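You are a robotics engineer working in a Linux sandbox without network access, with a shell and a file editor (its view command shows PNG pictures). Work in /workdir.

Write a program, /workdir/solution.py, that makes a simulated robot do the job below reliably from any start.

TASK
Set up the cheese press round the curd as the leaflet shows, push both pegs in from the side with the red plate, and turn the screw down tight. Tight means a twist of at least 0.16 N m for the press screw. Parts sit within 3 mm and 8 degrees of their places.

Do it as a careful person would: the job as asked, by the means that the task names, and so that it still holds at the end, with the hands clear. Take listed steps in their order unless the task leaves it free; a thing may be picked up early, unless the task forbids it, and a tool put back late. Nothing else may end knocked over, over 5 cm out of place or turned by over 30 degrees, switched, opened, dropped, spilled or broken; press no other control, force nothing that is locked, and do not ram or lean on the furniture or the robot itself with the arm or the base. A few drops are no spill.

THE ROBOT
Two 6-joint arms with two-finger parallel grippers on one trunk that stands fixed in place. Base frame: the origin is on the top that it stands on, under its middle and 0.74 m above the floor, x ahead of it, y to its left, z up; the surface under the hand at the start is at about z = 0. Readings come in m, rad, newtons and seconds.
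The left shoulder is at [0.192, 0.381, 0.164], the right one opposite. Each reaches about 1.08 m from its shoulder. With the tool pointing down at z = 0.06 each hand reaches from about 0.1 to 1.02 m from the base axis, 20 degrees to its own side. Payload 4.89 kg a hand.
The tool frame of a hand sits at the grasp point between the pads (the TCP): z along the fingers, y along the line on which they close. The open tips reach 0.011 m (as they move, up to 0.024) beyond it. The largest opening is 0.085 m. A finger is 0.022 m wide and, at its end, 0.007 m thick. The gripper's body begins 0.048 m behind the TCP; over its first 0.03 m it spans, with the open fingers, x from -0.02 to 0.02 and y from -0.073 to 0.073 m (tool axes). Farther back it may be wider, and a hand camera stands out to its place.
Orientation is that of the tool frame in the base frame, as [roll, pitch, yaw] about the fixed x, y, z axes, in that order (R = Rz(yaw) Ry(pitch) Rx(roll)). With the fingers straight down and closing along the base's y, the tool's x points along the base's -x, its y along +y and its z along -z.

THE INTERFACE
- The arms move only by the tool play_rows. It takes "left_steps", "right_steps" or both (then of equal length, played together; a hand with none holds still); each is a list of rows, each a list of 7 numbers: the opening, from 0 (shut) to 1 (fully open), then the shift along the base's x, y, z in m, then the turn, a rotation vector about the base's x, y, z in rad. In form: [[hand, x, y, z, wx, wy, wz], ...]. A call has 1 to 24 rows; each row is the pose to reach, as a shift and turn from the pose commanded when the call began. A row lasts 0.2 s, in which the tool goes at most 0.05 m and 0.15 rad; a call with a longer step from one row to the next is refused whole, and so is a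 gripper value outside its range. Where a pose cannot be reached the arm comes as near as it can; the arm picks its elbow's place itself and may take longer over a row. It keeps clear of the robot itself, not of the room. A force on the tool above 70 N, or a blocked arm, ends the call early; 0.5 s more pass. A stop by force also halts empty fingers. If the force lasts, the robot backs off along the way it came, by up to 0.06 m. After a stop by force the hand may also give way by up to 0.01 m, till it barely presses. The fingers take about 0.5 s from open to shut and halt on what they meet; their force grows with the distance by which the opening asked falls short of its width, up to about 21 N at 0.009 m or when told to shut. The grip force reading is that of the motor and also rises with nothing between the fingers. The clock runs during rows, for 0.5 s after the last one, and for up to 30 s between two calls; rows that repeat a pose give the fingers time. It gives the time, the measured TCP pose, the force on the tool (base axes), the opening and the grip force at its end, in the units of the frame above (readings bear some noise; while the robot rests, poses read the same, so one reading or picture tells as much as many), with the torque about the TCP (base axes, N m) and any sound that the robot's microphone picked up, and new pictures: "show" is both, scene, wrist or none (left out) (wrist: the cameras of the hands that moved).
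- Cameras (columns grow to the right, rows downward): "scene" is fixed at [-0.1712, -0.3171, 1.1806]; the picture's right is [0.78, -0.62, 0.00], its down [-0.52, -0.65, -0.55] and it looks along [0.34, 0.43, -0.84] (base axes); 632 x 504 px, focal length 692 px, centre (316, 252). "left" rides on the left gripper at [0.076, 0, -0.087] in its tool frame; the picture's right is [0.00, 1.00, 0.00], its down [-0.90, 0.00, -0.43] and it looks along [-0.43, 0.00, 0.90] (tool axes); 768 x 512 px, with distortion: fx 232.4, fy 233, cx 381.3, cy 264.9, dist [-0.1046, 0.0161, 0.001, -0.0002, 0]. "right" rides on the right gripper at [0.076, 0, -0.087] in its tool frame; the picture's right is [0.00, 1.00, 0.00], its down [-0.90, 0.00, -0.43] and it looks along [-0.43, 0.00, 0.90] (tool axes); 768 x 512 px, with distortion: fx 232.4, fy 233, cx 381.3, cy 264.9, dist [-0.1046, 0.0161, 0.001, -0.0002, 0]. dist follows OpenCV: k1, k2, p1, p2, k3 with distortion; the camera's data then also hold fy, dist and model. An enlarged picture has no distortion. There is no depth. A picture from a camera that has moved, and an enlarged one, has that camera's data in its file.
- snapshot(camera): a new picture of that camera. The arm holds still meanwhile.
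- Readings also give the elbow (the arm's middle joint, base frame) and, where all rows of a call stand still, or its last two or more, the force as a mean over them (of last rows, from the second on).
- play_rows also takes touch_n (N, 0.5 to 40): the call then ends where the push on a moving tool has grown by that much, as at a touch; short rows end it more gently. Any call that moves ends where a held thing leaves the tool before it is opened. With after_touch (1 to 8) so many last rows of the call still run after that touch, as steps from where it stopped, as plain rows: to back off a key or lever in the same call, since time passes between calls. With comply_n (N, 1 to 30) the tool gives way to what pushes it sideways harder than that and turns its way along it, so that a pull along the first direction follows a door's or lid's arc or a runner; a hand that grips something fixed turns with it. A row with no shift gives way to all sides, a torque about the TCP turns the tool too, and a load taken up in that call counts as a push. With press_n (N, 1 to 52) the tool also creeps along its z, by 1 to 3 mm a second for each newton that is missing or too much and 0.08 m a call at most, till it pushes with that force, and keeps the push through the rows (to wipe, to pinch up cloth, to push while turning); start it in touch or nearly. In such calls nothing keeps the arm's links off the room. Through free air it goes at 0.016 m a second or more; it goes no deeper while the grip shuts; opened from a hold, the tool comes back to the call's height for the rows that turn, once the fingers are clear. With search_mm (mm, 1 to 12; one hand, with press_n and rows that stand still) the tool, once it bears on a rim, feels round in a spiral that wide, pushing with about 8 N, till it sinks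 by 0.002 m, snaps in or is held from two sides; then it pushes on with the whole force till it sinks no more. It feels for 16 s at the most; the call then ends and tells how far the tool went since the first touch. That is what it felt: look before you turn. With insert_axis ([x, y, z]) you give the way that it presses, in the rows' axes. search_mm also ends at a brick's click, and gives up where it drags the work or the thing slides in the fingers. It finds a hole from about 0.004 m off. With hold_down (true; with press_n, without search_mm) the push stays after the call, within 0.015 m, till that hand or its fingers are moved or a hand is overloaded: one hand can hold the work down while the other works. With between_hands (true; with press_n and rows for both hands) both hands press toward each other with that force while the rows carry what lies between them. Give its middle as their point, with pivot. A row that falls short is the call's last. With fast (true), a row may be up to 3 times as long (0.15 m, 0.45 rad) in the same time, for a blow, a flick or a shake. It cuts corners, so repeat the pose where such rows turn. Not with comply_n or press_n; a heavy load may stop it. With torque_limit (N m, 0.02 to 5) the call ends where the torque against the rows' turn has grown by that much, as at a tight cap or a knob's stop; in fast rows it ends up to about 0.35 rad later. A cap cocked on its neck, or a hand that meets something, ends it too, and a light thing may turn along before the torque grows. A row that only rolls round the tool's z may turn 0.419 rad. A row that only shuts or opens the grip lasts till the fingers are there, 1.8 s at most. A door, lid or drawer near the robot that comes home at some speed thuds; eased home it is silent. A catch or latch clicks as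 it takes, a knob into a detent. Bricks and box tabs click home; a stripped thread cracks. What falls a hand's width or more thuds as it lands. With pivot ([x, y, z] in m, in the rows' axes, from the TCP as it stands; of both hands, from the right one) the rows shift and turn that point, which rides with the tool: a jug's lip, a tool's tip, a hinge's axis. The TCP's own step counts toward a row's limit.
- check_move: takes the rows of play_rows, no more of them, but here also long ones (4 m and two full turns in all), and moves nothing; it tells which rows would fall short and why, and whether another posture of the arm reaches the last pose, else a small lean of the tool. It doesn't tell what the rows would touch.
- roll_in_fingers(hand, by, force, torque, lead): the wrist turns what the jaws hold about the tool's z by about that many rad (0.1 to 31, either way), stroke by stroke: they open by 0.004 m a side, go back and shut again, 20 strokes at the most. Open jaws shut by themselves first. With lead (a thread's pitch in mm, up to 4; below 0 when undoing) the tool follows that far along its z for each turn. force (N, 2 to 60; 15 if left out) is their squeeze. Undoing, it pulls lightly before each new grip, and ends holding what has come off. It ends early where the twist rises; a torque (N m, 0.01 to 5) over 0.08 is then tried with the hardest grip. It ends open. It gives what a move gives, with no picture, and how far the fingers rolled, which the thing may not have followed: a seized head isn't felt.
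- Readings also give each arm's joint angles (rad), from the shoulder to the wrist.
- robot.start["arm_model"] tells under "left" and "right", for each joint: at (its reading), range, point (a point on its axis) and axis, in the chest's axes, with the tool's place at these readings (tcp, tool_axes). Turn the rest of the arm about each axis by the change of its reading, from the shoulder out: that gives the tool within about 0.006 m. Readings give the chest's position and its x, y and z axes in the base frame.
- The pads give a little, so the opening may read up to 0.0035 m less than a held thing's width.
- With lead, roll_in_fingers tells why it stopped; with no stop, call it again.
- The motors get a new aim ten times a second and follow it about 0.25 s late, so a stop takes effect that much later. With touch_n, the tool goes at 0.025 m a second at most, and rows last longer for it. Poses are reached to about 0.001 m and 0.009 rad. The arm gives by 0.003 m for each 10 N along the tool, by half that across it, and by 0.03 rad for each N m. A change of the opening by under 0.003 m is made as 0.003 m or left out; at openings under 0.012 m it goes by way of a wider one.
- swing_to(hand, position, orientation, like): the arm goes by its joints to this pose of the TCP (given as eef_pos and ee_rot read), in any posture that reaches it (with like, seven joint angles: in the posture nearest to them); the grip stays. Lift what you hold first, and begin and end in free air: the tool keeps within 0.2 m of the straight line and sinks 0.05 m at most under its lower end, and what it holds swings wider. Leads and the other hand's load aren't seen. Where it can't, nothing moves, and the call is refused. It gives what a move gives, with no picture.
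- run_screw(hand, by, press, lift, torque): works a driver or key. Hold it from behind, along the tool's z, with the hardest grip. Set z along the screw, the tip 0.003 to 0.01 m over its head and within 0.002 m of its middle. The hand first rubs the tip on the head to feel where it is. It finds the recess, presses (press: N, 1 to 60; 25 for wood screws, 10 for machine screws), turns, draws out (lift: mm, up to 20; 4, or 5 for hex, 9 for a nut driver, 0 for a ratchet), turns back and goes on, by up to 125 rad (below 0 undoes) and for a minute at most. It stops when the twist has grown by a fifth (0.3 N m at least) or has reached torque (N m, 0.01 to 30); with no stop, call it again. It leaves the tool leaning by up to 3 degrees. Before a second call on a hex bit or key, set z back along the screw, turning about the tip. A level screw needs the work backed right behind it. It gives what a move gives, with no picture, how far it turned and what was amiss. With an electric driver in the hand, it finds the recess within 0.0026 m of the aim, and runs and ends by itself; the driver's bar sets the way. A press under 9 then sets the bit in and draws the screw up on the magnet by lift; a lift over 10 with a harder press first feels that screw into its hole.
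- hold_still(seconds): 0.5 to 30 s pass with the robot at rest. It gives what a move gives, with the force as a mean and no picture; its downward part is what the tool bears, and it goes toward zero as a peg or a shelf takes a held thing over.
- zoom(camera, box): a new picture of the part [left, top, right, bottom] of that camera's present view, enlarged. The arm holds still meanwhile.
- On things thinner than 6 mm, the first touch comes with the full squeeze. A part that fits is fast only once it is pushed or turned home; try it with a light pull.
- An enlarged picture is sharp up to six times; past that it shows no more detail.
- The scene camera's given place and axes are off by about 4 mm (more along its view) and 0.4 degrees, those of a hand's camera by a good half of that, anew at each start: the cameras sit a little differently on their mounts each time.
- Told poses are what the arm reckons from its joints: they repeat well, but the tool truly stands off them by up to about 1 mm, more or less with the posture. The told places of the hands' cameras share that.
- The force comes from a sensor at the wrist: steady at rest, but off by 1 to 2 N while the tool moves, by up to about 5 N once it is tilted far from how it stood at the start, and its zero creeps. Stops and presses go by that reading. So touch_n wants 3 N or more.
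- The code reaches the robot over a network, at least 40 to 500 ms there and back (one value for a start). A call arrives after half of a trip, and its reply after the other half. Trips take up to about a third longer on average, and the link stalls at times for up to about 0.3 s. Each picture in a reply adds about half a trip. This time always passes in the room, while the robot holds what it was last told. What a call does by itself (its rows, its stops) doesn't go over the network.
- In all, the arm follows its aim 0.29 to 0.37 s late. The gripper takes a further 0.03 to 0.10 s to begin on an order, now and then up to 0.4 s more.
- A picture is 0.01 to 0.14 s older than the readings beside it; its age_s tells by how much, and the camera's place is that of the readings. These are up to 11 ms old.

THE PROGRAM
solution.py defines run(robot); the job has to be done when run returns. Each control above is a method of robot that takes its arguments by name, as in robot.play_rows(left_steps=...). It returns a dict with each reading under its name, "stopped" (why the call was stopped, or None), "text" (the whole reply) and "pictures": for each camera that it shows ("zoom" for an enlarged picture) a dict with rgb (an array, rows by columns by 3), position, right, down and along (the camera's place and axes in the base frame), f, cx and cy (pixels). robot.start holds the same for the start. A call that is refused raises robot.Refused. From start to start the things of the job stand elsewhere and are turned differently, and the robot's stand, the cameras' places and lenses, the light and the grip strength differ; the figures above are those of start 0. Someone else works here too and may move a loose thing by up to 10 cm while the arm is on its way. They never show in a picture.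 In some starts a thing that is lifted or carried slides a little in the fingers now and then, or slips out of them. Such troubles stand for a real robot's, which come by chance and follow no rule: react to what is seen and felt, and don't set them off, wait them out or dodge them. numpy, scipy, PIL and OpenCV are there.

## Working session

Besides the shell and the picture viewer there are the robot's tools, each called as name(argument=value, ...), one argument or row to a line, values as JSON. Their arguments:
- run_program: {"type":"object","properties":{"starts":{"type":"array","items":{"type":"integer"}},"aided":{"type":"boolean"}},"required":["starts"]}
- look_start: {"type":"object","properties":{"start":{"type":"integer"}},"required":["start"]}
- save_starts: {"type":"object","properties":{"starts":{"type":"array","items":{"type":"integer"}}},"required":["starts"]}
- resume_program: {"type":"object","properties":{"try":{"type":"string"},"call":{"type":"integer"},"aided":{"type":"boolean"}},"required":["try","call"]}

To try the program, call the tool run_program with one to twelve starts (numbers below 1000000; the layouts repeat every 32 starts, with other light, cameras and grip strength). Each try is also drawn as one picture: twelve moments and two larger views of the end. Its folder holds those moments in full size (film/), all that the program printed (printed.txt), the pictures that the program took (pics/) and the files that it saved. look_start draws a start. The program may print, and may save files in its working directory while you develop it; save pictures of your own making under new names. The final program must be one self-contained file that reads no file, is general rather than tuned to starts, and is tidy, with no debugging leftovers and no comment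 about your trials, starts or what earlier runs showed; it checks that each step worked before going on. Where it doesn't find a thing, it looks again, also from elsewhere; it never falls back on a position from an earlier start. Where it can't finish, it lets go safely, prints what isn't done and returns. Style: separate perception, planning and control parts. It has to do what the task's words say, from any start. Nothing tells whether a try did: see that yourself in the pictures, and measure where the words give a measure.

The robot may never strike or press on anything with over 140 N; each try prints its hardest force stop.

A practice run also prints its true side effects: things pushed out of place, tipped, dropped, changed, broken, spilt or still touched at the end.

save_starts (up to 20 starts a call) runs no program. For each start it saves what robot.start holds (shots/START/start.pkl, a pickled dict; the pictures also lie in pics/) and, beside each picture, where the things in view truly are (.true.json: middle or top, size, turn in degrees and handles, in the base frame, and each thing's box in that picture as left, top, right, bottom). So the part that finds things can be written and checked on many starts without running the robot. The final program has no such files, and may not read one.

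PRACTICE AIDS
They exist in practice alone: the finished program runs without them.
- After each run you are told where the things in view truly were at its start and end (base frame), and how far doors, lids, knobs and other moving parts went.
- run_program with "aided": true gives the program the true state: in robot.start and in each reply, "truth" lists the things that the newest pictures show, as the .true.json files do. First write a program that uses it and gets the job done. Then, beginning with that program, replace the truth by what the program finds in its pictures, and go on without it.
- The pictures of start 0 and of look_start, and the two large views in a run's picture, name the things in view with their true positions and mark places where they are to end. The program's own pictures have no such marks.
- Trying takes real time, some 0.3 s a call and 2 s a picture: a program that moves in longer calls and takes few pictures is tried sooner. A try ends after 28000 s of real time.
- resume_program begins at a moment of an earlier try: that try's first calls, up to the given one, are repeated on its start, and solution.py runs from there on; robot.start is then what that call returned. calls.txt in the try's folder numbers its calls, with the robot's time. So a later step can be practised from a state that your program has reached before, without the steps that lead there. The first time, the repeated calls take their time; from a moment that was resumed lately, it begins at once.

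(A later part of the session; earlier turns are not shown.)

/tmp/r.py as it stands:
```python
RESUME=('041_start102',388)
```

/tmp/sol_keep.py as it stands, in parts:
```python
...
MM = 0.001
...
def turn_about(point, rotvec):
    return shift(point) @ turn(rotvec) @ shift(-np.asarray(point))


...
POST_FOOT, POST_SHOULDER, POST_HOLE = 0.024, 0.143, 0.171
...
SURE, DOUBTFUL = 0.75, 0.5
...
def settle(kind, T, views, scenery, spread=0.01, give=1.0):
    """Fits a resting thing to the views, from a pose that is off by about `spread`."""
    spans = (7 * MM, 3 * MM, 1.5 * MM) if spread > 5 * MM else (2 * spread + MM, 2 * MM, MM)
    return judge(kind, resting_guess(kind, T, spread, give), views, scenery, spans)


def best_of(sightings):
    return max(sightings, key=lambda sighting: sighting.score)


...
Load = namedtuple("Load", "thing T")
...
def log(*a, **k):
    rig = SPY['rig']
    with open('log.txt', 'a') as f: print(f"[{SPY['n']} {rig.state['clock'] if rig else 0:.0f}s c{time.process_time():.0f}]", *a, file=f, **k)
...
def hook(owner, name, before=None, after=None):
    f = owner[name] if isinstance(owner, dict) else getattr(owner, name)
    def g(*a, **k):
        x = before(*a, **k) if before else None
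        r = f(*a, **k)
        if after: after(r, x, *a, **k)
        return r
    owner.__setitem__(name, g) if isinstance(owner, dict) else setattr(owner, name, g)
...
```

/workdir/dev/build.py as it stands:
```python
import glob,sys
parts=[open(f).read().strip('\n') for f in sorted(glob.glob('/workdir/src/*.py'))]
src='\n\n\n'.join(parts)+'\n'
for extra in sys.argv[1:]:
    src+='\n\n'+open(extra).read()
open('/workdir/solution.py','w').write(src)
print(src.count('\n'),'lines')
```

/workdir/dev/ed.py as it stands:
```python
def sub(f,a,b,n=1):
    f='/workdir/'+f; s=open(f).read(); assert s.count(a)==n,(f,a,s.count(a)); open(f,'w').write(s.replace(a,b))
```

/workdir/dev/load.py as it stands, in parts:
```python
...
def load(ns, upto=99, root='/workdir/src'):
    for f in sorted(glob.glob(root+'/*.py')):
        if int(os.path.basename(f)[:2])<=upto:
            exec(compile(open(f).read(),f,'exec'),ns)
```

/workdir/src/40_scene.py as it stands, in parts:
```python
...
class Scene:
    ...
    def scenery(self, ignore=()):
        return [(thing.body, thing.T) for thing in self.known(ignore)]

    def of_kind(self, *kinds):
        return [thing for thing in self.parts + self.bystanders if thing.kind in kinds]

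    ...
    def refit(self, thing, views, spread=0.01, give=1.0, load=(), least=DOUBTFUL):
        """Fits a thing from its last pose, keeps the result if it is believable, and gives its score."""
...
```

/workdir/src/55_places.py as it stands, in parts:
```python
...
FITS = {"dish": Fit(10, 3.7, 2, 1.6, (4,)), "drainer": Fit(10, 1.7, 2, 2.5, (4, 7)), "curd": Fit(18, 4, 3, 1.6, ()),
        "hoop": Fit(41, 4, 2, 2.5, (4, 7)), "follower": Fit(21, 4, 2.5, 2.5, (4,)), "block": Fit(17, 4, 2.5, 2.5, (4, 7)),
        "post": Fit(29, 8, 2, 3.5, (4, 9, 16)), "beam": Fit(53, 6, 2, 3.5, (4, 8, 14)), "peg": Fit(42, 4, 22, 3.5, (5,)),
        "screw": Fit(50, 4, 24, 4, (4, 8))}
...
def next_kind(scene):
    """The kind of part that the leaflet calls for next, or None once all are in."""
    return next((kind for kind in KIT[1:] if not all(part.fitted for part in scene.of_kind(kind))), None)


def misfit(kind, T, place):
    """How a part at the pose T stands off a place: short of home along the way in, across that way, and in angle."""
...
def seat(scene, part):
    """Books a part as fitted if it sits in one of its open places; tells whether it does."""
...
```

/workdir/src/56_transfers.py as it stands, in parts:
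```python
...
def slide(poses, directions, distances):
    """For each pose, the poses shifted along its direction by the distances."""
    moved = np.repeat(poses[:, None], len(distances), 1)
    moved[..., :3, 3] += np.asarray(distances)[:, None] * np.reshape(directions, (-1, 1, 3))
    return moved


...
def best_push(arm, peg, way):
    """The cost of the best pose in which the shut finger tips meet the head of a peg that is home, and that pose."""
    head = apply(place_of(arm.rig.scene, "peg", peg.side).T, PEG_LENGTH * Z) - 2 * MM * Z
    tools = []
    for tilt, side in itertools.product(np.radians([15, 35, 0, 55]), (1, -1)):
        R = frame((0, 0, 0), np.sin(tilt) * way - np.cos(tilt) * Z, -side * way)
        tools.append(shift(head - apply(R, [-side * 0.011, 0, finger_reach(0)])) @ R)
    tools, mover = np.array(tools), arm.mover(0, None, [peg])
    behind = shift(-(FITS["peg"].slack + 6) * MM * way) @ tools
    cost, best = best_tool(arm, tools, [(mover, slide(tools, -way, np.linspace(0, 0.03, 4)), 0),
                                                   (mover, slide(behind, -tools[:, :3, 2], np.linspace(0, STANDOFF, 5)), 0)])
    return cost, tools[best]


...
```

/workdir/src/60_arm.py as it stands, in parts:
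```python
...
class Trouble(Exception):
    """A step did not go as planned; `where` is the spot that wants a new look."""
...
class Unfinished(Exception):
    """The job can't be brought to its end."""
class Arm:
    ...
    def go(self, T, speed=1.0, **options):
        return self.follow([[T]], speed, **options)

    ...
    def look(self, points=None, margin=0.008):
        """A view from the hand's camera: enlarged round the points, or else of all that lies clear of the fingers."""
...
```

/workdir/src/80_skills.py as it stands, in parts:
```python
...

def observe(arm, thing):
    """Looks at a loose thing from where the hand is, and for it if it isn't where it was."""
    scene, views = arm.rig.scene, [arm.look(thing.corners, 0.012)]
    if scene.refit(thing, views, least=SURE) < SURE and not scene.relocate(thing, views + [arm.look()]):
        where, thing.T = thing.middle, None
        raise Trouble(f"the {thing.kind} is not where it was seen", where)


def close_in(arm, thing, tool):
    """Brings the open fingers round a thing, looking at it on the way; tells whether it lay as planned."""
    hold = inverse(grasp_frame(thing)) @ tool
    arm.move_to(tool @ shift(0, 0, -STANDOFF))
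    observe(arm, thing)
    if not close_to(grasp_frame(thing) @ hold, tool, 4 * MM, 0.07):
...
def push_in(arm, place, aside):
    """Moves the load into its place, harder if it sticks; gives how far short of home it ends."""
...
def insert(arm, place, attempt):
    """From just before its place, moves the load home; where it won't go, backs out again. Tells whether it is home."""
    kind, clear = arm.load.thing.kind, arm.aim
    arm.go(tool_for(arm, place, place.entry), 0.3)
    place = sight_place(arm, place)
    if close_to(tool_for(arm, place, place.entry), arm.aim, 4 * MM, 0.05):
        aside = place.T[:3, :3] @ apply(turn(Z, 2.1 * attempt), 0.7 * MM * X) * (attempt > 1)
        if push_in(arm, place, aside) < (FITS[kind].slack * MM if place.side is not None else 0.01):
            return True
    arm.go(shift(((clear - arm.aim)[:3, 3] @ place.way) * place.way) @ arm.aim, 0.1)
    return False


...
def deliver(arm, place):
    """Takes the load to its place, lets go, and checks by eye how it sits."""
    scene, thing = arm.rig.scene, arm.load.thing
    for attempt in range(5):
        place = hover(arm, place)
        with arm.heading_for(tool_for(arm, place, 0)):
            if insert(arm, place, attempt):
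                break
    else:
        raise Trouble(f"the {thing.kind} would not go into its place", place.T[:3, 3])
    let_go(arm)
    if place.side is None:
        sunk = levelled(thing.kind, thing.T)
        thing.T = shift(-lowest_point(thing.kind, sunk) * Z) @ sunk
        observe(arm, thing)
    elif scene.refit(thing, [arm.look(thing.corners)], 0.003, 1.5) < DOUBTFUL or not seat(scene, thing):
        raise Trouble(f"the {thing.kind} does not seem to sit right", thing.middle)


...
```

```bash
cd /workdir; cat > /tmp/t7.py <<'EOF'
import glob,re,sys
kind=sys.argv[1]
n=0
for f in sorted(glob.glob('/workdir/runs/0[34]*/log.txt')):
    if int(f.split('/')[3][:3])<32: continue
    L=open(f).read().split('\n'); plan=''
    for i,l in enumerate(L):
        if '] == ' in l: plan=l
        if f'pushed {kind}' in l and 'side None' not in plan:
            n+=1; j=i-1; ts=[]
            while 'go touch' in L[j] or 'STOP' in L[j]: ts.insert(0,L[j]); j-=1
            short=float(re.search(r'pushed \w+ \[\s*([-\d.e+]+)',l).group(1))
            if len(ts)>1 or short>2: print(f.split('/')[3], re.search(r'w\d+/\d+ tilt \d+',plan).group(0), [re.search(r'touch (\d+) -> (\w)\w+ off\[(.*?)\]',t).group(3).split()[2] for t in ts if 'go touch' in t], l.split('pushed')[1])
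print(n)
EOF
python /tmp/t7.py post; python /tmp/t7.py beam
```

```text
032_start5 w28/46 tilt 30 ['29.7', '6.6']  post [-0.3  0.1  4.3]
035_start2 w20/38 tilt 0 ['29.6', '29.6', '18.9']  post [11.9  0.2  4.2]
035_start2 w20/38 tilt 0 ['27.4', '4.6']  post [-2.4  0.3  2. ]
036_start12 w20/38 tilt 0 ['27.2', '4.3']  post [-2.7  0.5  1.6]
036_start12 w28/46 tilt 30 ['30.3', '6.7']  post [-0.4  0.5  2.5]
036_start16 w20/38 tilt 0 ['27.4', '3.9']  post [-3.1  0.4  4.7]
036_start6 w18/36 tilt 20 ['29.', '5.5']  post [-1.5  0.2  4.9]
036_start8 w20/38 tilt 0 ['28.9', '28.1']  post [-1.8  0.2  3.2]
036_start8 w18/36 tilt 0 ['27.8', '4.9']  post [-2.1  0.3  1.7]
038_start32 w20/38 tilt 0 ['33.3', '33.2']  post [-7.2  0.9  7.2]
038_start39 w20/38 tilt 0 ['30.1', '30.1', '30.1']  post [23.1  0.9  5.5]
039_start71 w20/38 tilt 0 ['29.7', '29.7', '29.8']  post [22.8  0.7  2.6]
039_start71 w20/38 tilt 0 ['28.6', '5.9']  post [-1.1  0.6  4.2]
040_start101 w20/38 tilt 0 ['27.2', '4.']  post [-3.   0.4  4.5]
040_start107 w20/38 tilt 0 ['29.5', '29.5', '29.5']  post [22.5  1.   7.3]
041_start114 w30/48 tilt 10 ['28.4', '5.8']  post [-1.2  0.1  3. ]
041_start98 w20/38 tilt 0 ['27.7', '4.9']  post [-2.1  0.4  5.3]
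100
035_start6 w36/54 tilt 0 ['53.8', '53.8', '53.8']  beam [46.8  0.5  4.9]
035_start6 w36/54 tilt 0 ['53.8', '53.8', '53.8']  beam [46.8  0.8  4.9]
035_start6 w36/54 tilt 0 ['53.7', '53.7', '53.7']  beam [46.7  1.1  0.5]
035_start6 w36/54 tilt 0 ['53.6', '53.6', '53.6']  beam [46.6  0.8  3.3]
035_start6 w36/54 tilt 0 ['53.7', '53.7', '53.7']  beam [46.7  0.8  3.1]
035_start6 w36/54 tilt 0 ['53.7', '53.7', '53.9']  beam [46.9  0.7  7.4]
035_start6 w36/54 tilt 0 ['54.1', '54.1', '54.1']  beam [47.1  0.6  5.2]
035_start6 w36/54 tilt 0 ['53.5', '53.5', '53.5']  beam [46.5  1.1  5.6]
035_start6 w36/54 tilt 0 ['54.', '53.9', '53.9']  beam [46.9  0.9  4.9]
035_start6 w36/54 tilt 0 ['53.8', '53.8', '53.5']  beam [46.5  1.2  3.1]
035_start6 w36/54 tilt 0 ['53.8', '53.8', '53.7']  beam [46.7  0.5  4.4]
035_start6 w36/54 tilt 0 ['53.6', '53.6', '53.6']  beam [46.6  0.7  3.7]
035_start6 w36/54 tilt 0 ['53.8', '53.7', '53.7']  beam [46.7  1.2  1.4]
035_start6 w36/54 tilt 0 ['54.1', '53.6', '53.6']  beam [46.6  0.8  2.8]
035_start6 w36/54 tilt 0 ['53.6', '53.6', '53.6']  beam [46.6  0.8  2.7]
035_start6 w36/54 tilt 0 ['53.9', '53.9', '53.9']  beam [46.9  0.9  2.9]
035_start6 w36/54 tilt 0 ['53.7', '53.7', '53.7']  beam [46.7  0.5  1.2]
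035_start6 w36/54 tilt 0 ['53.7', '53.7', '53.7']  beam [46.7  0.8  1.3]
035_start6 w36/54 tilt 0 ['53.8', '53.8', '53.8']  beam [46.8  1.2  1.3]
035_start6 w36/54 tilt 0 ['54.', '54.', '53.9']  beam [46.9  1.4  0.4]
68
```

```bash
cd /workdir; cat > /tmp/e1.py <<'EOF'
exec(open('/workdir/dev/ed.py').read())
sub('src/80_skills.py','''    """From just before its place, moves the load home; where it won't go, backs out again. Tells whether it is home."""
    kind, clear = arm.load.thing.kind, arm.aim
''','''    """From just before its place, moves the load home; where it won't go, backs out again. Tells whether it may be let go.

    A post that binds when it is well into its slot is held askew, and rights itself once the fingers open."""
    kind, clear = arm.load.thing.kind, arm.aim
    slack = 0.01 if place.side is None else 0.6 * POST_FOOT if kind == "post" else FITS[kind].slack * MM
''')
sub('src/80_skills.py','''        if push_in(arm, place, aside) < (FITS[kind].slack * MM if place.side is not None else 0.01):''','''        if push_in(arm, place, aside) < slack:''')
sub('src/80_skills.py','''        observe(arm, thing)
    elif scene.refit(thing, [arm.look(thing.corners)], 0.003, 1.5) < DOUBTFUL or not seat(scene, thing):
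        raise Trouble(f"the {thing.kind} does not seem to sit right", thing.middle)
''','''        observe(arm, thing)
    else:
        check_fit(arm, thing, place)


def check_fit(arm, thing, place):
    """Books a part that has just been let go as fitted, if it is seen to sit in its place."""
    scene, views = arm.rig.scene, [arm.look(thing.corners)]
    if thing.kind == "post" and misfit("post", thing.T, place)[0] > FITS["post"].slack * MM:
        thing.T = best_of(settle("post", T, views, scene.scenery([thing]), 0.003, 1.5) for T in (thing.T, place.T)).T
    if scene.refit(thing, views, 0.003, 1.5) < DOUBTFUL or not seat(scene, thing):
        raise Trouble(f"the {thing.kind} does not seem to sit right", thing.middle)
''')
EOF
python /tmp/e1.py; cat > dev/askew.py <<'EOF'
# dev: pretend that posts are mis-measured by a swing about their foot; stop after the beam
def _askew(r, x, arm, views):
    if arm.load.thing.kind == 'post':
        T = arm.load.T; arm.load = Load(arm.load.thing, turn_about(T[:3, 3], np.radians(ASKEW[sum(p.fitted for p in arm.rig.scene.of_kind('post'))]) * Y) @ T)
hook(G, 'measure_load', after=_askew)
ASKEW = (2.5, -3.2)
def _stop(job):
    if next_kind(job.scene) == 'peg': raise Unfinished('enough')
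hook(Job, 'step', _stop)
EOF
grep -h "== post\|== beam" runs/040_start10[048]/log.txt runs/041_start1{12,14}/log.txt runs/038_start{33,35}/log.txt | cut -c1-120; ls runs/041_start114/ck* | tr '\n' ' ' | sed 's/runs.041_start114.//g'
```

```text
[223 520s c131] == post post right cost 0.58 g0.00 w20/38 tilt 0 side 1 at [ 0.591 -0.244  0.097] park -1.0
[246 559s c134] == post post right cost 5.16 g1.09 w30/48 tilt 45 side -1 at [ 0.105 -0.239  0.015] park -1.0
[272 617s c146] == beam beam right cost 1.29 g0.50 w36/43 tilt 0 side 0 at [0.23  0.015 0.017] park -1.0
[306 647s c207] == post post right cost 0.45 g0.00 w20/38 tilt 0 side 1 at [ 0.327 -0.471  0.096] park -1.0
[329 682s c208] == post post right cost 0.66 g0.00 w18/36 tilt 0 side -1 at [ 0.397 -0.468  0.096] park -1.0
[356 730s c222] == beam beam right cost 3.00 g1.50 w36/40 tilt 0 side 0 at [ 0.237 -0.013  0.016] park -1.0
[219 498s c113] == post post right cost 0.58 g0.00 w20/38 tilt 0 side 1 at [ 0.088 -0.11   0.096] park -1.0
[242 536s c116] == post post left cost 3.28 g1.35 w28/46 tilt 30 side -1 at [ 0.23  -0.174  0.016] park -1.0
[268 596s c118] == beam beam right cost 0.57 g0.00 w36/54 tilt 0 side 0 at [0.162 0.096 0.015] park -1.0
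[242 481s c124] == post post left cost 0.53 g0.00 w20/38 tilt 0 side -1 at [0.28  0.241 0.095] park -1.0
[265 512s c126] == post post left cost 0.54 g0.00 w20/38 tilt 0 side 1 at [ 0.449 -0.06   0.095] park -1.0
[288 542s c127] == beam beam right cost 0.42 g0.00 w36/54 tilt 0 side 0 at [0.144 0.013 0.015] park -1.0
[274 586s c146] == post post right cost 0.45 g0.00 w20/38 tilt 0 side 1 at [0.452 0.229 0.096] park -1.0
[299 630s c147] == post post right cost 0.56 g0.00 w20/38 tilt 0 side -1 at [ 0.342 -0.043  0.095] park -1.0
[324 680s c164] == post post right cost 3.66 g1.09 w28/46 tilt 45 side -1 at [ 0.341 -0.149  0.016] park -1.0
[349 747s c175] == post post left cost 3.10 g1.70 w30/48 tilt 10 side -1 at [ 0.319 -0.143  0.015] park -1.0
[378 810s c185] == beam beam left cost 1.29 g0.35 w36/54 tilt 20 side 0 at [0.223 0.092 0.016] park -1.0
[405 872s c211] == beam beam left cost 1.20 g0.35 w36/54 tilt 20 side 0 at [0.224 0.092 0.015] park -1.0
[447 992s c235] == beam beam right cost 0.61 g0.00 w36/54 tilt 0 side 0 at [0.141 0.139 0.015] park -1.0
[229 481s c162] == post post right cost 0.55 g0.00 w20/38 tilt 0 side -1 at [ 0.315 -0.121  0.096] park -1.0
[252 513s c164] == post post right cost 0.56 g0.00 w20/38 tilt 0 side 1 at [ 0.265 -0.248  0.095] park -1.0
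[275 546s c166] == beam beam right cost 0.45 g0.00 w36/54 tilt 0 side 0 at [0.164 0.021 0.016] park -1.0
[226 455s c124] == post post left cost 0.45 g0.00 w18/36 tilt 0 side 1 at [ 0.083 -0.066  0.097] park -1.0
[249 492s c126] == post post left cost 0.78 g0.35 w18/36 tilt 20 side -1 at [0.477 0.366 0.097] park -1.0
[273 530s c135] == beam beam left cost 2.20 g1.30 w36/43 tilt 20 side 0 at [0.239 0.332 0.015] park -1.0
ck0075.pkl ck0088.pkl ck0124.pkl ck0148.pkl ck0161.pkl ck0225.pkl ck0248.pkl ck0274.pkl ck0299.pkl ck0312.pkl ck0338.pkl ck0378.pkl ck0392.pkl ck0405.pkl ck0474.pkl ck0499.pkl ck0510.pkl ck0517.pkl ck0540.pkl ck0567.pkl ck0595.pkl ck0726.pkl ck0746.pkl ck0773.pkl ck0793.pkl ck0819.pkl 
```

```bash
cd /workdir; ls runs/040_start100/ck0223.pkl; echo "RESUME=('040_start100',223)" > /tmp/r.py; python dev/build.py /tmp/r.py dev/spy.py dev/askew.py
```

```text
runs/040_start100/ck0223.pkl
3202 lines
```

resume_program(
  try="040_start100",
  call=223,
  aided=true,
)

```text
start 100: the program ran to its end; ended at 687 s after 81 calls; force stops 0; side effects: none; picture: runs/047_start100/film.png
truly, at the start (base frame, m): cheese press base middle [0.352, 0.019, 0.021], turned -98.0 degrees; press post middle [0.104, -0.24, 0.014], turned -154.0 degrees; locking peg middle [0.068, -0.113, 0.006], turned -75.0 degrees; press post middle [0.592, -0.245, 0.096], turned 164.0 degrees; locking peg middle [0.562, -0.31, 0.006], turned -15.0 degrees; whey dish middle [0.093, 0.2, 0.012], turned 116.0 degrees; drainer middle [0.255, 0.383, 0.009], turned 35.0 degrees; round curd middle [0.245, 0.264, 0.018], turned 140.0 degrees; mould hoop middle [0.113, -0.032, 0.026], turned 129.0 degrees; follower middle [0.291, -0.169, 0.017], turned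 112.0 degrees; pressure block middle [0.267, -0.253, 0.013], turned 43.0 degrees; cross beam middle [0.23, 0.015, 0.015], turned -90.0 degrees; press screw middle [0.355, -0.372, 0.016], turned -162.0 degrees; leaflet middle [0.599, 0.082, 0.133], turned -84.0 degrees; post holder middle [0.445, -0.24, 0.017], turned -90.0 degrees; gingerbread man middle [0.46, -0.445, 0.045], turned -90.0 degrees
truly, at the end (base frame, m): cheese press base middle [0.352, 0.019, 0.021], turned -98.0 degrees; press post middle [0.365, 0.106, 0.107], turned 82.0 degrees; locking peg middle [0.068, -0.113, 0.006], turned -75.0 degrees; press post middle [0.339, -0.068, 0.107], turned -98.0 degrees; locking peg middle [0.562, -0.31, 0.006], turned -15.0 degrees; whey dish middle [0.353, 0.018, 0.048], turned 139.0 degrees; drainer middle [0.353, 0.018, 0.049], turned -16.0 degrees; mould hoop middle [0.353, 0.018, 0.071], turned 150.0 degrees; follower middle [0.353, 0.019, 0.097], turned 133.0 degrees; pressure block middle [0.353, 0.019, 0.115], turned 79.0 degrees; cross beam middle [0.352, 0.019, 0.169], turned -98.0 degrees; press screw middle [0.355, -0.372, 0.016], turned -162.0 degrees; door gable middle [0.475, -0.575, 0.059], turned -90.0 degrees; side wall middle [0.375, -0.575, 0.038], turned -90.0 degrees; garden board middle [0.38, -0.815, 0.011], turned -90.0 degrees; leaflet middle [0.618, -0.815, 0.133], turned -90.0 degrees
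giving up: enough
not done: the peg is not fitted; the peg is not fitted; the screw is not fitted; the screw is not tight
```

```bash
cd /workdir; python dev/build.py; cut -c1-170 runs/047_start100/log.txt | grep -v "refit base" | head -70
```

```text
3089 lines
[223 520s c1] == post post right cost 0.58 g0.00 w20/38 tilt 0 side 1 at [ 0.591 -0.244  0.097] park -1.0
[226 526s c1]     refit post 0.90 v1 d[ 0.3 -0.1 -1.6] r17 e[-0.2  1.2 -0.3]
[228 528s c2]     refit post 0.91 v1 d[ 0.1 -0.1 -0.1] r1 e[-0.1  1.1 -0.4]
[230 533s c2]     go touch 5 -> False off[ 0.3 -0.2  0.2] F[ 0.5 -0.2  0.9] gap 38.4
[231 535s c2]     grip gap 19.9 f35.8
[234 539s c2]     held post 0.82 d[-0.3 -0.2  0.3] r[ 1. -0.  0.] e[ 0.6  1.  -0.5]
[237 543s c2]     held post 0.88 d[-0.2 -0.2  0.3] r[ 1.  0. -2.] e[0.1 1.5 0.1]
[240 546s c2]     held post 0.89 d[-0.3 -0.3  0.4] r[ 1.  1. -2.] e[ 0.3  1.2 -0.1]
[242 552s c3]     go touch 4 -> True off[ 0.   0.1 15.2] F[ 0.4  0.3 -3.7] gap 19.9
[243 554s c3]     go touch 9 -> True off[ 0.2  1.3 12.6] F[ 0.5  1.5 -1.2] gap 19.9
[244 556s c3]     go touch 16 -> True off[ 0.4  1.3 12.5] F[0.4 1.  1. ] gap 19.9
[244 556s c3]   pushed post [5.5 1.1 5.2]
[248 562s c3]     refit post 0.88 v1 d[ 0.   0.1 -0.2] r1 e[0.1 0.6 0.1]
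[248 562s c3]   seat post True [-0.5  0.4  6.1]
[248 562s c5] == post post right cost 5.16 g1.09 w30/48 tilt 45 side -1 at [ 0.105 -0.239  0.015] park -1.0
[251 571s c5]     refit post 0.91 v1 d[-0.9 -0.3 -1.1] r3 e[-0.2  1.1 -0. ]
[253 573s c5]     refit post 0.91 v1 d[-0.  -0.3 -0.3] r2 e[-0.2  0.8 -0.3]
[255 578s c5]     go touch 5 -> False off[-0.3  0.  -0.4] F[-1.4  1.5 -0.2] gap 48.5
[256 580s c5]     grip gap 30.0 f35.9
[259 584s c6]     held post 0.91 d[-0.   0.   0.5] r[ 1. -9. -4.] e[ 0.2  0.2 -0.2]
[264 597s c8]     held post 0.84 d[-1.3  0.1  0.9] r[ 0. 21. -3.] e[-0.8 -0.5  0.5]
[265 597s c14]     relocate_press True
[268 607s c14]     held post 0.84 d[-0.7  0.1  0.6] r[ 1.  1. -2.] e[-0.8  0.2 -0.1]
[269 607s c20]     relocate_press True
[271 619s c20]     go touch 4 -> True off[-0.1  0.  17.7] F[-1.9  2.3 -1.2] gap 30.0
[272 620s c20]     go touch 9 -> True off[-0.3  0.2 17.1] F[-1.7  3.5 -1.9] gap 30.0
[273 622s c20]     go touch 16 -> True off[ 0.3  1.  15.2] F[-1.2  3.8 -2.9] gap 30.0
[273 622s c20]   pushed post [8.2 0.9 5.4]
[277 628s c20]     refit post 0.92 v1 d[-0.  -0.1 -0.1] r1 e[-1.1  0.3 -0.9]
[277 628s c20]   seat post True [-1.5  0.8  6.6]
[277 628s c22] == beam beam right cost 1.31 g0.50 w36/43 tilt 0 side 0 at [0.23  0.015 0.017] park -1.0
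[281 642s c22]     refit beam 0.85 v1 d[-1.   0.1 -1.7] r5 e[-0.6  0.5  0.4]
[283 645s c22]     refit beam 0.88 v1 d[ 0.4  0.3 -0.4] r2 e[-0.1  0.8 -0. ]
[285 650s c22]     go touch 5 -> False off[-0.3  0.1 -0. ] F[ 0.1 -0.4  0. ] gap 43.1
[286 652s c22]     grip gap 35.9 f35.7
[289 655s c22]     held beam 0.88 d[0.4 0.3 0.3] r[-1.  2.  2.] e[-0.4  0.2  0.7]
[293 660s c23]     held beam 0.87 d[0.4 0.4 0.1] r[0. 1. 2.] e[-0.3  1.   0.8]
[296 664s c23]     held beam 0.90 d[0.4 0.4 0.2] r[-1.  0.  2.] e[0.2 0.3 0.5]
[299 674s c24]     go touch 4 -> True off[ 0.  -0.1  5.8] F[ 0.  -0.5  1.1] gap 35.9
[299 674s c24]   pushed beam [-1.2  0.1  2.4]
[303 680s c24]     refit beam 0.92 v1 d[-0.  -0.1  0.1] r2 e[-0.3  0.8  0.1]
[303 680s c24]   seat beam True [-1.1  0.2  1.1]
[304 686s c24] END
```

```bash
cd /workdir; cat > /tmp/lint.py <<'EOF'
import ast,re,collections
src=open('/workdir/solution.py').read(); tree=ast.parse(src)
words=collections.Counter(re.findall(r'[A-Za-z_]\w*',src))
for node in ast.walk(tree):
    if isinstance(node,(ast.FunctionDef,ast.ClassDef)) and words[node.name]<2: print('unused',node.name)
    if isinstance(node,ast.FunctionDef):
        names=[n for n in ast.walk(node) if isinstance(n,ast.Name)]
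        loads={n.id for n in names if isinstance(n.ctx,ast.Load)}
        for n in {n.id for n in names if isinstance(n.ctx,ast.Store)}-loads-{'_'}: print('unused local',node.name,n)
        for a in node.args.args:
            if a.arg not in loads and a.arg!='self': print('unused arg',node.name,a.arg)
    if isinstance(node,(ast.Import,ast.ImportFrom)):
        for a in node.names:
            if words[(a.asname or a.name).split('.')[0]]<2: print('unused import',a.name)
    if isinstance(node,ast.Attribute) and isinstance(node.ctx,ast.Store) and words[node.attr]<2: print('attr',node.attr)
for node in tree.body:
    if isinstance(node,ast.Assign):
        for n in ast.walk(node):
            if isinstance(n,ast.Name) and isinstance(n.ctx,ast.Store) and words[n.id]<2: print('unused const',n.id)
L=src.split('\n'); print('max len',max(map(len,L)), sum(len(l)>130 for l in L), sum(len(l)>120 for l in L))
for i,l in enumerate(L):
    if len(l)>130: print(i+1,len(l))
EOF
python /tmp/lint.py; grep -n "open(\|pickle\|print(\|truth\|aided" solution.py; grep -n "^# [A-Z].*" solution.py | cut -c1-150
```

```text
unused local deliver scene
unused arg limbs eye
unused arg limbs spacing
unused arg depth within
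attr elbow_offset
max len 143 16 81
690 132
1086 133
1461 135
1623 132
1625 135
1738 135
1740 136
1755 134
1884 132
1885 133
2054 134
2142 133
2362 132
2466 134
2988 131
3010 143
1334:    def footprint(self, thing):
1342:        covered = np.any([heights < 0] + [self.footprint(thing) for thing in explained], 0)
1461:            self.set_clutter(self.heights, [thing for thing in self.known() if np.mean(self.heights[self.footprint(thing)] > 0) > 0.5])
2997:        print(f"trouble: {trouble}")
3087:        print(f"giving up: {reason}")
3089:    print("not done: " + "; ".join(job.remaining()) if job.remaining() else "the press is set up, pegged and tight")
16:# Geometry: poses are 4 x 4 matrices, lengths are metres
105:# Solids: the shapes that parts and grippers are modelled from
409:# The robot's own shape
416:# The robot may stop an arm that comes nearer than this to its own shoulder and column, a column's foot, or the other arm.
516:# The kit: each part's shape in millimetres, with z up as it stands in the finished press
539:# The drainer's floor mirrors the lamps, so it is given no colour.
575:# How many equal turns about z leave a thing the same; the others are round.
579:# The ways in which a thing can rest besides upright.
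651:# Perception: pictures, and fitting the models' edges to them
655:# Ranges of warmth, greenness and brightness, as logarithms relative to the table's colour.
896:# Perception: finding things on the table
901:# A sighting with a score over SURE needs no second thought; one under DOUBTFUL is not believed.
1180:# Perception: what is known of the table
1465:# Planning: kinematics
1553:# Planning: clearance and routes
1558:# With less room than this, a pose or route is a last resort.
1697:# Planning: grasps
1788:# Planning: where the parts belong
1803:# For each part on the press's axis: the part that centres it, and its height over that part in millimetres.
1807:# So much of a part's play is used to bring it nearer to the base's axis, lest small offsets add up in the stack.
1915:# Planning: which hand takes which part, and how
1921:# The cost put on going on from a state that is a step forward, though no single transfer leads from it into the press.
2166:# Control: the arms
2437:# Control: moving the cameras to look
2440:# Postures from which an arm's camera covers its half of the table: pan, the wrist's reach, and the hand's pitch.
2612:# Control: handling the parts
2617:# Twists of the press screw in N m: where it begins to bear, and what it is tightened to.
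2951:# The job
2954:# Errors that perception or planning may run into in a state of the table that they were not made for.
```

```bash
cd /workdir; cat src/50_kinematics.py; sed -n 1,118p src/34_finder.py; sed -n 208,282p src/34_finder.py
```

```text
# ======================================================================================
# Planning: kinematics
# ======================================================================================


class Kinematics:
    """Closed-form kinematics of one arm; the left arm is the mirror image of the right."""

    JOINTS = [0, 1, 3, 4, 5, 6]

    def __init__(self, model, chest):
        point = np.array(model["point"])[self.JOINTS] + chest
        axis = np.array(model["axis"])[self.JOINTS]
        self.mirror = np.array([1.0, np.sign(axis[0, 2]), 1.0])
        self.limits = np.array(model["range"])[self.JOINTS] + [0.04, -0.04]
        self.base = point[0]
        across = axis[1] * self.mirror[1]
        self.shoulder_offset, self.elbow_offset, _, self.wrist_offset = (point[1:5] - self.base) @ across
        self.upper_arm = np.linalg.norm(np.cross(point[2] - point[1], across))
        self.forearm = np.linalg.norm(np.cross(point[3] - point[2], across))
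        self.wrist = abs((point[5] - point[4]) @ axis[4])
        self.hand = abs((np.array(model["tcp"]) + chest - point[4]) @ axis[5])

    def chain(self, q):
        """For rows of joint angles: named points and directions of the arm, and the tool's poses."""
        q = np.atleast_2d(q)
        cos, sin = (lambda a: np.cos(a)[:, None]), (lambda a: np.sin(a)[:, None])
        out, side = cos(q[:, 0]) * X + sin(q[:, 0]) * Y, cos(q[:, 0]) * Y - sin(q[:, 0]) * X
        pitch, lean = q[:, 1] + q[:, 2] - q[:, 3], q[:, 4] - np.pi / 2
        link = cos(pitch) * out - sin(pitch) * Z
        tool_z = -cos(lean) * (sin(pitch) * out + cos(pitch) * Z) - sin(lean) * side
        tool_x = -cos(q[:, 5]) * link - sin(q[:, 5]) * np.cross(tool_z, link)
        elbow = self.upper_arm * (sin(q[:, 1]) * out + cos(q[:, 1]) * Z)
        wrist = elbow + self.forearm * (sin(q[:, 1] + q[:, 2]) * out + cos(q[:, 1] + q[:, 2]) * Z)
        knuckle = wrist + self.wrist_offset * side + self.wrist * link
        side, link, tool_z, tool_x, elbow, wrist, knuckle = (
            v * self.mirror for v in (side, link, tool_z, tool_x, elbow, wrist, knuckle))
        T = np.tile(np.eye(4), (len(q), 1, 1))
        T[:, :3] = np.stack([tool_x, np.cross(tool_z, tool_x), tool_z, self.base + knuckle + self.hand * tool_z], -1)
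        return dict(side=side, link=link, elbow=self.base + elbow, wrist=self.base + wrist,
                    knuckle=self.base + knuckle, tool=T)

    def forward(self, q):
        return self.chain(q)["tool"][0]

    def solve(self, poses):
        """Joint angles, elbow up, for one or more tool poses; NaN where there are none."""
        T = np.reshape(poses, (-1, 4, 4))
        tool_x, tool_z = T[:, :3, 0] * self.mirror, T[:, :3, 2] * self.mirror
        knuckle = (T[:, :3, 3] - self.base) * self.mirror - self.hand * tool_z
        dot = lambda a, b: np.sum(a * b, -1)
        with np.errstate(invalid="ignore", divide="ignore"):
            pan = wrap(np.arctan2(knuckle[:, 1], knuckle[:, 0])
                       - np.arcsin(self.wrist_offset / np.hypot(knuckle[:, 0], knuckle[:, 1])))
            out = np.outer(np.cos(pan), X) + np.outer(np.sin(pan), Y)
            lean = np.arcsin(np.clip(-dot(tool_z, np.cross(Z, out)), -1, 1))
            pitch = np.arctan2(-dot(tool_z, out), -tool_z[:, 2])
            link = np.cos(pitch)[:, None] * out - np.outer(np.sin(pitch), Z)
            wrist = knuckle - self.wrist * link
            roll = np.arctan2(-dot(tool_x, np.cross(tool_z, link)), -dot(tool_x, link))
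        q = self.from_polar(np.column_stack([pan, dot(wrist, out), wrist[:, 2], pitch, lean, roll]))
        return q if np.ndim(poses) == 3 else q[0]

    def to_polar(self, q):
        """A posture as pan, the wrist's reach and height, and the hand's pitch, lean and roll."""
        lengths, angles = np.array([self.upper_arm, self.forearm]), np.array([q[1], q[1] + q[2]])
        return np.array([q[0], lengths @ np.sin(angles), lengths @ np.cos(angles), q[1] + q[2] - q[3],
                         q[4] - np.pi / 2, q[5]])

    def from_polar(self, rows):
        pan, far, high, pitch, lean, roll = rows.T
        with np.errstate(invalid="ignore"):
            elbow = np.arccos((far ** 2 + high ** 2 - self.upper_arm ** 2 - self.forearm ** 2)
                              / (2 * self.upper_arm * self.forearm))
            shoulder = np.arctan2(far, high) - np.arctan2(self.forearm * np.sin(elbow),
                                                          self.upper_arm + self.forearm * np.cos(elbow))
            q = np.column_stack([pan, shoulder, elbow, shoulder + elbow - pitch, lean + np.pi / 2, roll])
            allowed = np.all((q > self.limits[:, 0]) & (q < self.limits[:, 1]), 1) & (np.abs(pan) < 2.2)
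            regular = (elbow > 0.3) & (elbow < 2.76) & (np.abs(lean) < 1.25) & (far + self.wrist * np.cos(pitch) > 0.09)
        q[~(allowed & regular)] = np.nan
        return q

    def sweep(self, a, b):
        """Closely spaced joint angles from one polar posture to another."""
        travel = np.abs(b - a) @ [max(a[1], b[1]) + 0.2, 1, 1, 0.35, 0.35, 0.12]
        return self.from_polar(a + np.linspace(0, 1, int(travel / 0.012) + 2)[:, None] * (b - a))
# ======================================================================================
# Perception: finding things on the table
# ======================================================================================

Sighting = namedtuple("Sighting", "kind T score support", defaults=(0.0, 0.0))

# A sighting with a score over SURE needs no second thought; one under DOUBTFUL is not believed.
SURE, DOUBTFUL = 0.75, 0.5


def silhouette(view, sighting, grow=2):
    """A mask of the pixels that a thing covers, grown a little."""
    mask = np.zeros(view.size[::-1], np.float32)
    for solid in BODIES[sighting.kind].solids:
        pixels = view.project(apply(sighting.T, solid.hull))
        pixels = np.round(pixels[pixels[:, 0] > -1e4]).astype(np.int32)
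        if solid.colour and len(pixels):
            cv2.fillConvexPoly(mask, cv2.convexHull(pixels), 1)
    return cv2.dilate(mask, np.ones((2 * grow + 1, 2 * grow + 1)))


def unexplained(view, known):
    """A mask of the pixels that show neither the robot nor a known thing in its own colours."""
    mask = view.unscreened.copy()
    for sighting in known:
        covered = silhouette(view, sighting) > 0
        colours = {solid.colour for solid in BODIES[sighting.kind].solids if solid.colour}
        mask[covered] *= 0 if "paper" in colours else 1 - np.max([likeness(view.tints[covered], c) for c in colours], 0)
    return mask


class Layers:
    """Level slices of the space over a part of the table, coloured as the unmasked parts of views show them."""

    def __init__(self, views, masks, low, high, cell=3 * MM):
        self.views, self.masks, self.low, self.cell = views, masks, np.asarray(low, float), cell
        self.shape = tuple(np.round((high - self.low) / cell).astype(int))
        self.forget()

    def forget(self):
        """Drops the coloured slices made so far, which take much memory."""
        self.pictures, self.sheets = {None: self.masks}, {}

    def summed(self, pictures, z):
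        """One picture for each view, laid on the level z and added up."""
        cells = np.array([[0, self.cell, self.low[0]], [self.cell, 0, self.low[1]], [0, 0, z], [0, 0, 1]])
        return sum(cv2.warpPerspective(picture, view.lens @ inverse(view.pose)[:3] @ cells, self.shape[::-1],
                                       flags=cv2.INTER_LINEAR | cv2.WARP_INVERSE_MAP)
                   for view, picture in zip(self.views, pictures))

    def sheet(self, colour, level):
        """For each cell of a level: the share of the views that show this colour there (None: their number)."""
        if colour not in self.pictures:
            self.pictures[colour] = [mask * likeness(view.tints, colour) for view, mask in zip(self.views, self.masks)]
        if (colour, level) not in self.sheets:
            total = self.summed(self.pictures[colour], level * self.cell)
            self.sheets[colour, level] = (total / (self.sheet(None, level) + 0.2) if colour else total).astype(np.float16)
        return self.sheets[colour, level]

    @cached_property
    def table(self):
        """A mask of the cells well within the table: the floor beyond its edges has the colour of the kit's wood."""
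        bare = np.argwhere(ndimage.binary_opening(self.sheet("table", 0) > 0.5, np.ones((4, 4))))
        mask = np.zeros(self.shape, np.uint8)
        if len(bare):
            cv2.fillConvexPoly(mask, cv2.convexHull(bare[:, ::-1].astype(np.int32)), 1)
        return ndimage.binary_erosion(mask, iterations=round(0.015 / self.cell), border_value=1)

    def match(self, template, cells, yaw):
        """How well a template fits with its middle over each of the cells."""
        points, colours, weights = template
        steps = np.round(apply(turn(Z, yaw), points) / self.cell).astype(int)
        score = np.zeros(len(cells[0]), np.float32)
        for (i, j, level), colour, weight in zip(steps, colours, weights):
            flat = (cells[0] + i) * self.shape[1] + cells[1] + j
            score += np.float32(weight) * self.sheet(colour, level).take(flat, mode="clip")
        return score


def template_of(kind, rest):
    """Points that should show the thing's colours (weights over 0) and points beside it that should not."""
    points, normals, colours = (a[skin_of(kind)[2].astype(bool)] for a in skin_of(kind))
    reach = np.clip(BODIES[kind].radius / 8, 6 * MM, 0.02)
    points, normals = apply(rest, points), normals @ rest[:3, :3].T
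    inside, beside = points - MM * normals, points + reach * unit(normals * [1, 1, 0])
    clear = cKDTree(points[:, :2]).query(beside[:, :2])[0] > 0.7 * reach
    groups = [(inside, np.flatnonzero(normals[:, 2] > -0.45), 1.0), (beside, np.flatnonzero(clear), -0.7)]
    rng = np.random.default_rng(0)
    groups = [(p, rng.permutation(chosen)[:60], weight) for p, chosen, weight in groups]
    return (np.vstack([p[chosen] for p, chosen, _ in groups]), np.concatenate([colours[chosen] for _, chosen, _ in groups]),
            np.concatenate([np.full(len(chosen), weight / max(len(chosen), 1)) for _, chosen, weight in groups]))


def candidates(layers, kind, rest, count):
    """Rough sightings: the poses of this way of resting that go best with the colours."""
    body, template = BODIES[kind], template_of(kind, rest)
    points, colours, weights = template
    k = np.argmin(np.hypot(points[:, 0], points[:, 1]) + (weights < 0) + (colours != Counter(colours).most_common(1)[0][0]))
    spread_by = int(np.hypot(*points[k, :2]) / layers.cell) + 1
    likely = ndimage.maximum_filter(layers.sheet(colours[k], round(points[k, 2] / layers.cell)) > 0.4, 2 * spread_by + 3)
    stride = max(1, int(body.radius / 0.06))
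    cells = tuple(stride * c for c in np.nonzero((likely & layers.table)[::stride, ::stride]))
    if not len(cells[0]):
        return []
    upright = abs(rest[2, 2]) > 0.99
    span = 2 * np.pi / (FOLDS.get(kind, np.inf) if upright else 1)
    width = np.hypot(points[:, 0], points[:, 1]).max()
    yaws = np.linspace(0, span, max(1, int(span * width / (2.2 * stride * layers.cell))), endpoint=False)
    scores = np.array([layers.match(template, cells, yaw) for yaw in yaws])
    places = np.column_stack(cells) * layers.cell + layers.low
    found = []
    while len(found) < count and scores.max() > 0.3:
        a, c = np.unravel_index(np.argmax(scores), scores.shape)
        found.append(Sighting(kind, shift(*places[c], 0) @ turn(Z, yaws[a]) @ rest, scores[a, c]))
        alike = np.abs(wrap(yaws - yaws[a])) < (4 if upright and kind != "rest" else 2.2)
        scores[np.ix_(alike, np.linalg.norm(places - places[c], axis=1) < 0.7 * width + 0.01)] = 0
    return found

def polish(sighting, views, scenery):
    """The best fit among a sighting and the poses that look much like it, propped-up ones included."""
    kind, best = sighting.kind, sighting
    views = nearest_views(views, kind, sighting.T, scenery)
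    turns = {"post": (90, 45, 135) if sighting.T[2, 2] > 0.9 else (90,), "screw": (20, 40)}.get(kind, ())
    for degrees in turns:
        T = sighting.T @ tipped(degrees, Z)
        best = best_of([best, settle(kind, T, views, scenery)])
    propped = settle(kind, best.T, views, scenery, give=12)
    if propped.score > best.score + 0.06 and lowest_point(kind, propped.T) > -3 * MM:
        best = propped
    return best


def red_plate_seen(T, views, scenery):
    """In how many views the base's red plate shows where this pose has it; a part of it counts in proportion."""
    plate = apply(T, list(itertools.product(np.linspace(-0.035, 0.035, 8), [-0.0686], [0.011, 0.018, 0.025])))
    red = 0.0
    for view in views:
        pixels = view.project(plate)
        shown = view.shows(pixels) & (unit(plate - view.eye) @ T[:3, 1] > 0.1)
        shown[shown] = ~hidden(plate[shown], view.eye, scenery + view.screens)
        columns, rows = np.round(pixels[shown]).astype(int).T
        red += likeness(view.tints[rows, columns], "red").sum() / len(plate)
    return red


def overlap(a, b):
    """How much two sighted things would stand in each other, from 0 to 1."""
    def share(p, q):
        points = apply(inverse(q.T) @ p.T, skin_of(p.kind)[0] - MM * skin_of(p.kind)[1])
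        return np.mean(BODIES[q.kind].depth(points, MM) < 0)

    return max(share(a, b), share(b, a))


def find_things(views, wanted, known, low, high, least, propped=None):
    """Looks for things of the wanted kinds within a rectangle: flat on the table, or else in poses that `propped` accepts."""
    missing, found, fitted = Counter(wanted), [], []
    layers = Layers(views, [unexplained(view, known) for view in views], low, high)
    scenery = [(BODIES[sighting.kind], sighting.T) for sighting in known]
    for kind, count in missing.items():
        rough = [sighting for rest in (perches_of(kind) if propped else rests_of(kind))
                 for sighting in candidates(layers, kind, rest, count + 1)]
        rough = (s for s in sorted(rough, key=lambda s: -s.score) if not any(overlap(s, other) > 0.3 for other in known))
        for _, T, *_ in itertools.islice(rough, 16):
            fitted.append(settle(kind, T, nearest_views(views, kind, T, scenery, 4), scenery, give=30 if propped else 1))
        layers.forget()
    for sighting in sorted(fitted, key=lambda sighting: -sighting.score):
        if missing[sighting.kind] and sighting.score > least - 0.2 and all(overlap(sighting, o) < 0.1 for o in known + found):
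            sighting = polish(sighting, views, scenery + [(BODIES[other.kind], other.T) for other in found])
            if sighting.score > least and (not propped or propped(sighting)):
                found.append(sighting)
                missing[sighting.kind] -= 1
    return found


def map_table(views, known, low, high, cell):
    """Where the table ends on the left, and over each cell the height of whatever unknown thing stands there."""
    masks = [view.unscreened * np.maximum(likeness(view.tints, "table"),
                                          1 - np.max([silhouette(view, sighting, 3) for sighting in known], 0)) for view in views]
    layers = Layers(views, masks, low, high, cell)
    seen, bare = layers.sheet(None, 0) > 0.9, layers.sheet("table", 0) > 0.5
    edge = np.flatnonzero(bare.sum(0) > 0.3 * seen.sum(0) + 10).max()
    heights = np.zeros(layers.shape)
    for level in range(1, int(0.28 / cell)):
        count, table = layers.sheet(None, level).astype(float), layers.sheet("table", level)
        filled = table * (count + 0.2) < np.maximum(0.5, 0.12 * count)
        if level == 1:
            standing = ndimage.binary_opening(filled & (count > 1.5), np.ones((2, 2)))
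            standing[:, edge - 2:] = standing[:int((-0.05 - low[0]) / cell)] = False
            near = ndimage.binary_dilation(standing, iterations=2)
        standing &= filled
        heights[standing | (near & filled & (count > 2.5) & (level * cell < 0.09))] = (level + 0.5) * cell
    return low[1] + edge * cell, heights + 0.005 * (heights > 0)
```

```bash
cd /workdir; cat > /tmp/e1.py <<'EOF'
exec(open('/workdir/dev/ed.py').read())
sub('src/80_skills.py','''    """Takes the load to its place, lets go, and checks by eye how it sits."""
    scene, thing = arm.rig.scene, arm.load.thing''','''    """Takes the load to its place, lets go, and checks by eye how it sits."""
    thing = arm.load.thing''')
sub('src/50_kinematics.py','self.shoulder_offset, self.elbow_offset, _, self.wrist_offset = (point[1:5] - self.base) @ across','self.shoulder_offset, self.wrist_offset = (point[[1, 4]] - self.base) @ across')
sub('src/56_transfers.py','''                                                   (mover, slide(behind''','''                                        (mover, slide(behind''')
EOF
python /tmp/e1.py; grep -n "elbow_offset" dev/*.py; awk 'length>130 {print FILENAME":"FNR": "$0}' src/*.py
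```

```text
src/30_camera.py:41:         """The part of the plain picture to enlarge: round points in the mount's frame, or else all that is clear of the fingers."""
src/34_finder.py:192:         """A screw that has swung by a turn or two of its thread looks much the same, so it is believed to only on clear evidence."""
src/40_scene.py:283:             self.set_clutter(self.heights, [thing for thing in self.known() if np.mean(self.heights[self.footprint(thing)] > 0) > 0.5])
src/52_routes.py:72:         beside(outer, (np.linalg.norm(centres[:, outer, None] - centres[:, None, inner], axis=-1) - radii[inner]).min(2), OWN_BERTH)
src/52_routes.py:74:         beside(hand, np.linalg.norm(centres[:, hand, None] - centres[:, None, lower_arm], axis=-1).min(2) - radii[links[2]], OWN_BERTH)
src/54_grasps.py:43:             np.array([0, 52.4, 11.5]) + 11 * abs(np.sin(t)) * wall, np.sin(t) * X - np.cos(t) * wall, np.cross(wall, X), 4.7, abs(t))])
src/54_grasps.py:45:         return leaning(10, 4, 75.5, (0,)) + leaning(8.5, 4, 75.5, (-7, 7), cost=0.2) + leaning(7, 5, 75.5, (-15, 15, -30, 30), cost=0.6)
src/54_grasps.py:60:                   for g in leaning(-3.8, 5, 15.6, (tilt,), X, Y, offset, cost=0.8)] + leaning(-2.4, 5, 15.6, (0,), X, Y, 55, cost=2.5)
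src/55_places.py:98:     toppled = [shift(*(middle + aside)[:2], middle[2] - 0.02) @ turn(Z, yaw) @ rest for rest in rests_of(kind)[1:] * (kind in STACK)
src/55_places.py:99:                for aside in [0 * X] + [0.02 * side for side in sides] for yaw in np.arange(6 if abs(rest[2, 2]) < 0.99 else 1) * 1.1]
src/56_transfers.py:141:             return plan_staging(arms, scene, thing, lambda: min(direct_cost(), UNPLANNED if uprightness(thing) > righted else np.inf),
src/56_transfers.py:229:         tools.append(shift((rear @ ahead - 7 * MM - corners[:, 0].max()) * ahead + (rear @ aside + offset - low[:, 1].mean()) * aside
src/60_arm.py:198:         """A raised posture at the first of these pans to which the arm can swing, or None: a standing post may bar its shoulder."""
src/70_looking.py:31:         shift(target + (far + more) * unit(wanted + lean * ahead)) @ facing(-wanted - lean * ahead, heading - np.pi / 2 + yaw + twist)
src/90_main.py:39:                 self.note(Trouble(f"a step could not be worked out: {error!r}", self.scene.base.middle if self.explored else None))
src/90_main.py:61:             if arm.load and transfer and not self.doubtful and sum(t is transfer for t in self.failed) < 2 and transfer.place.side is not None:
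```

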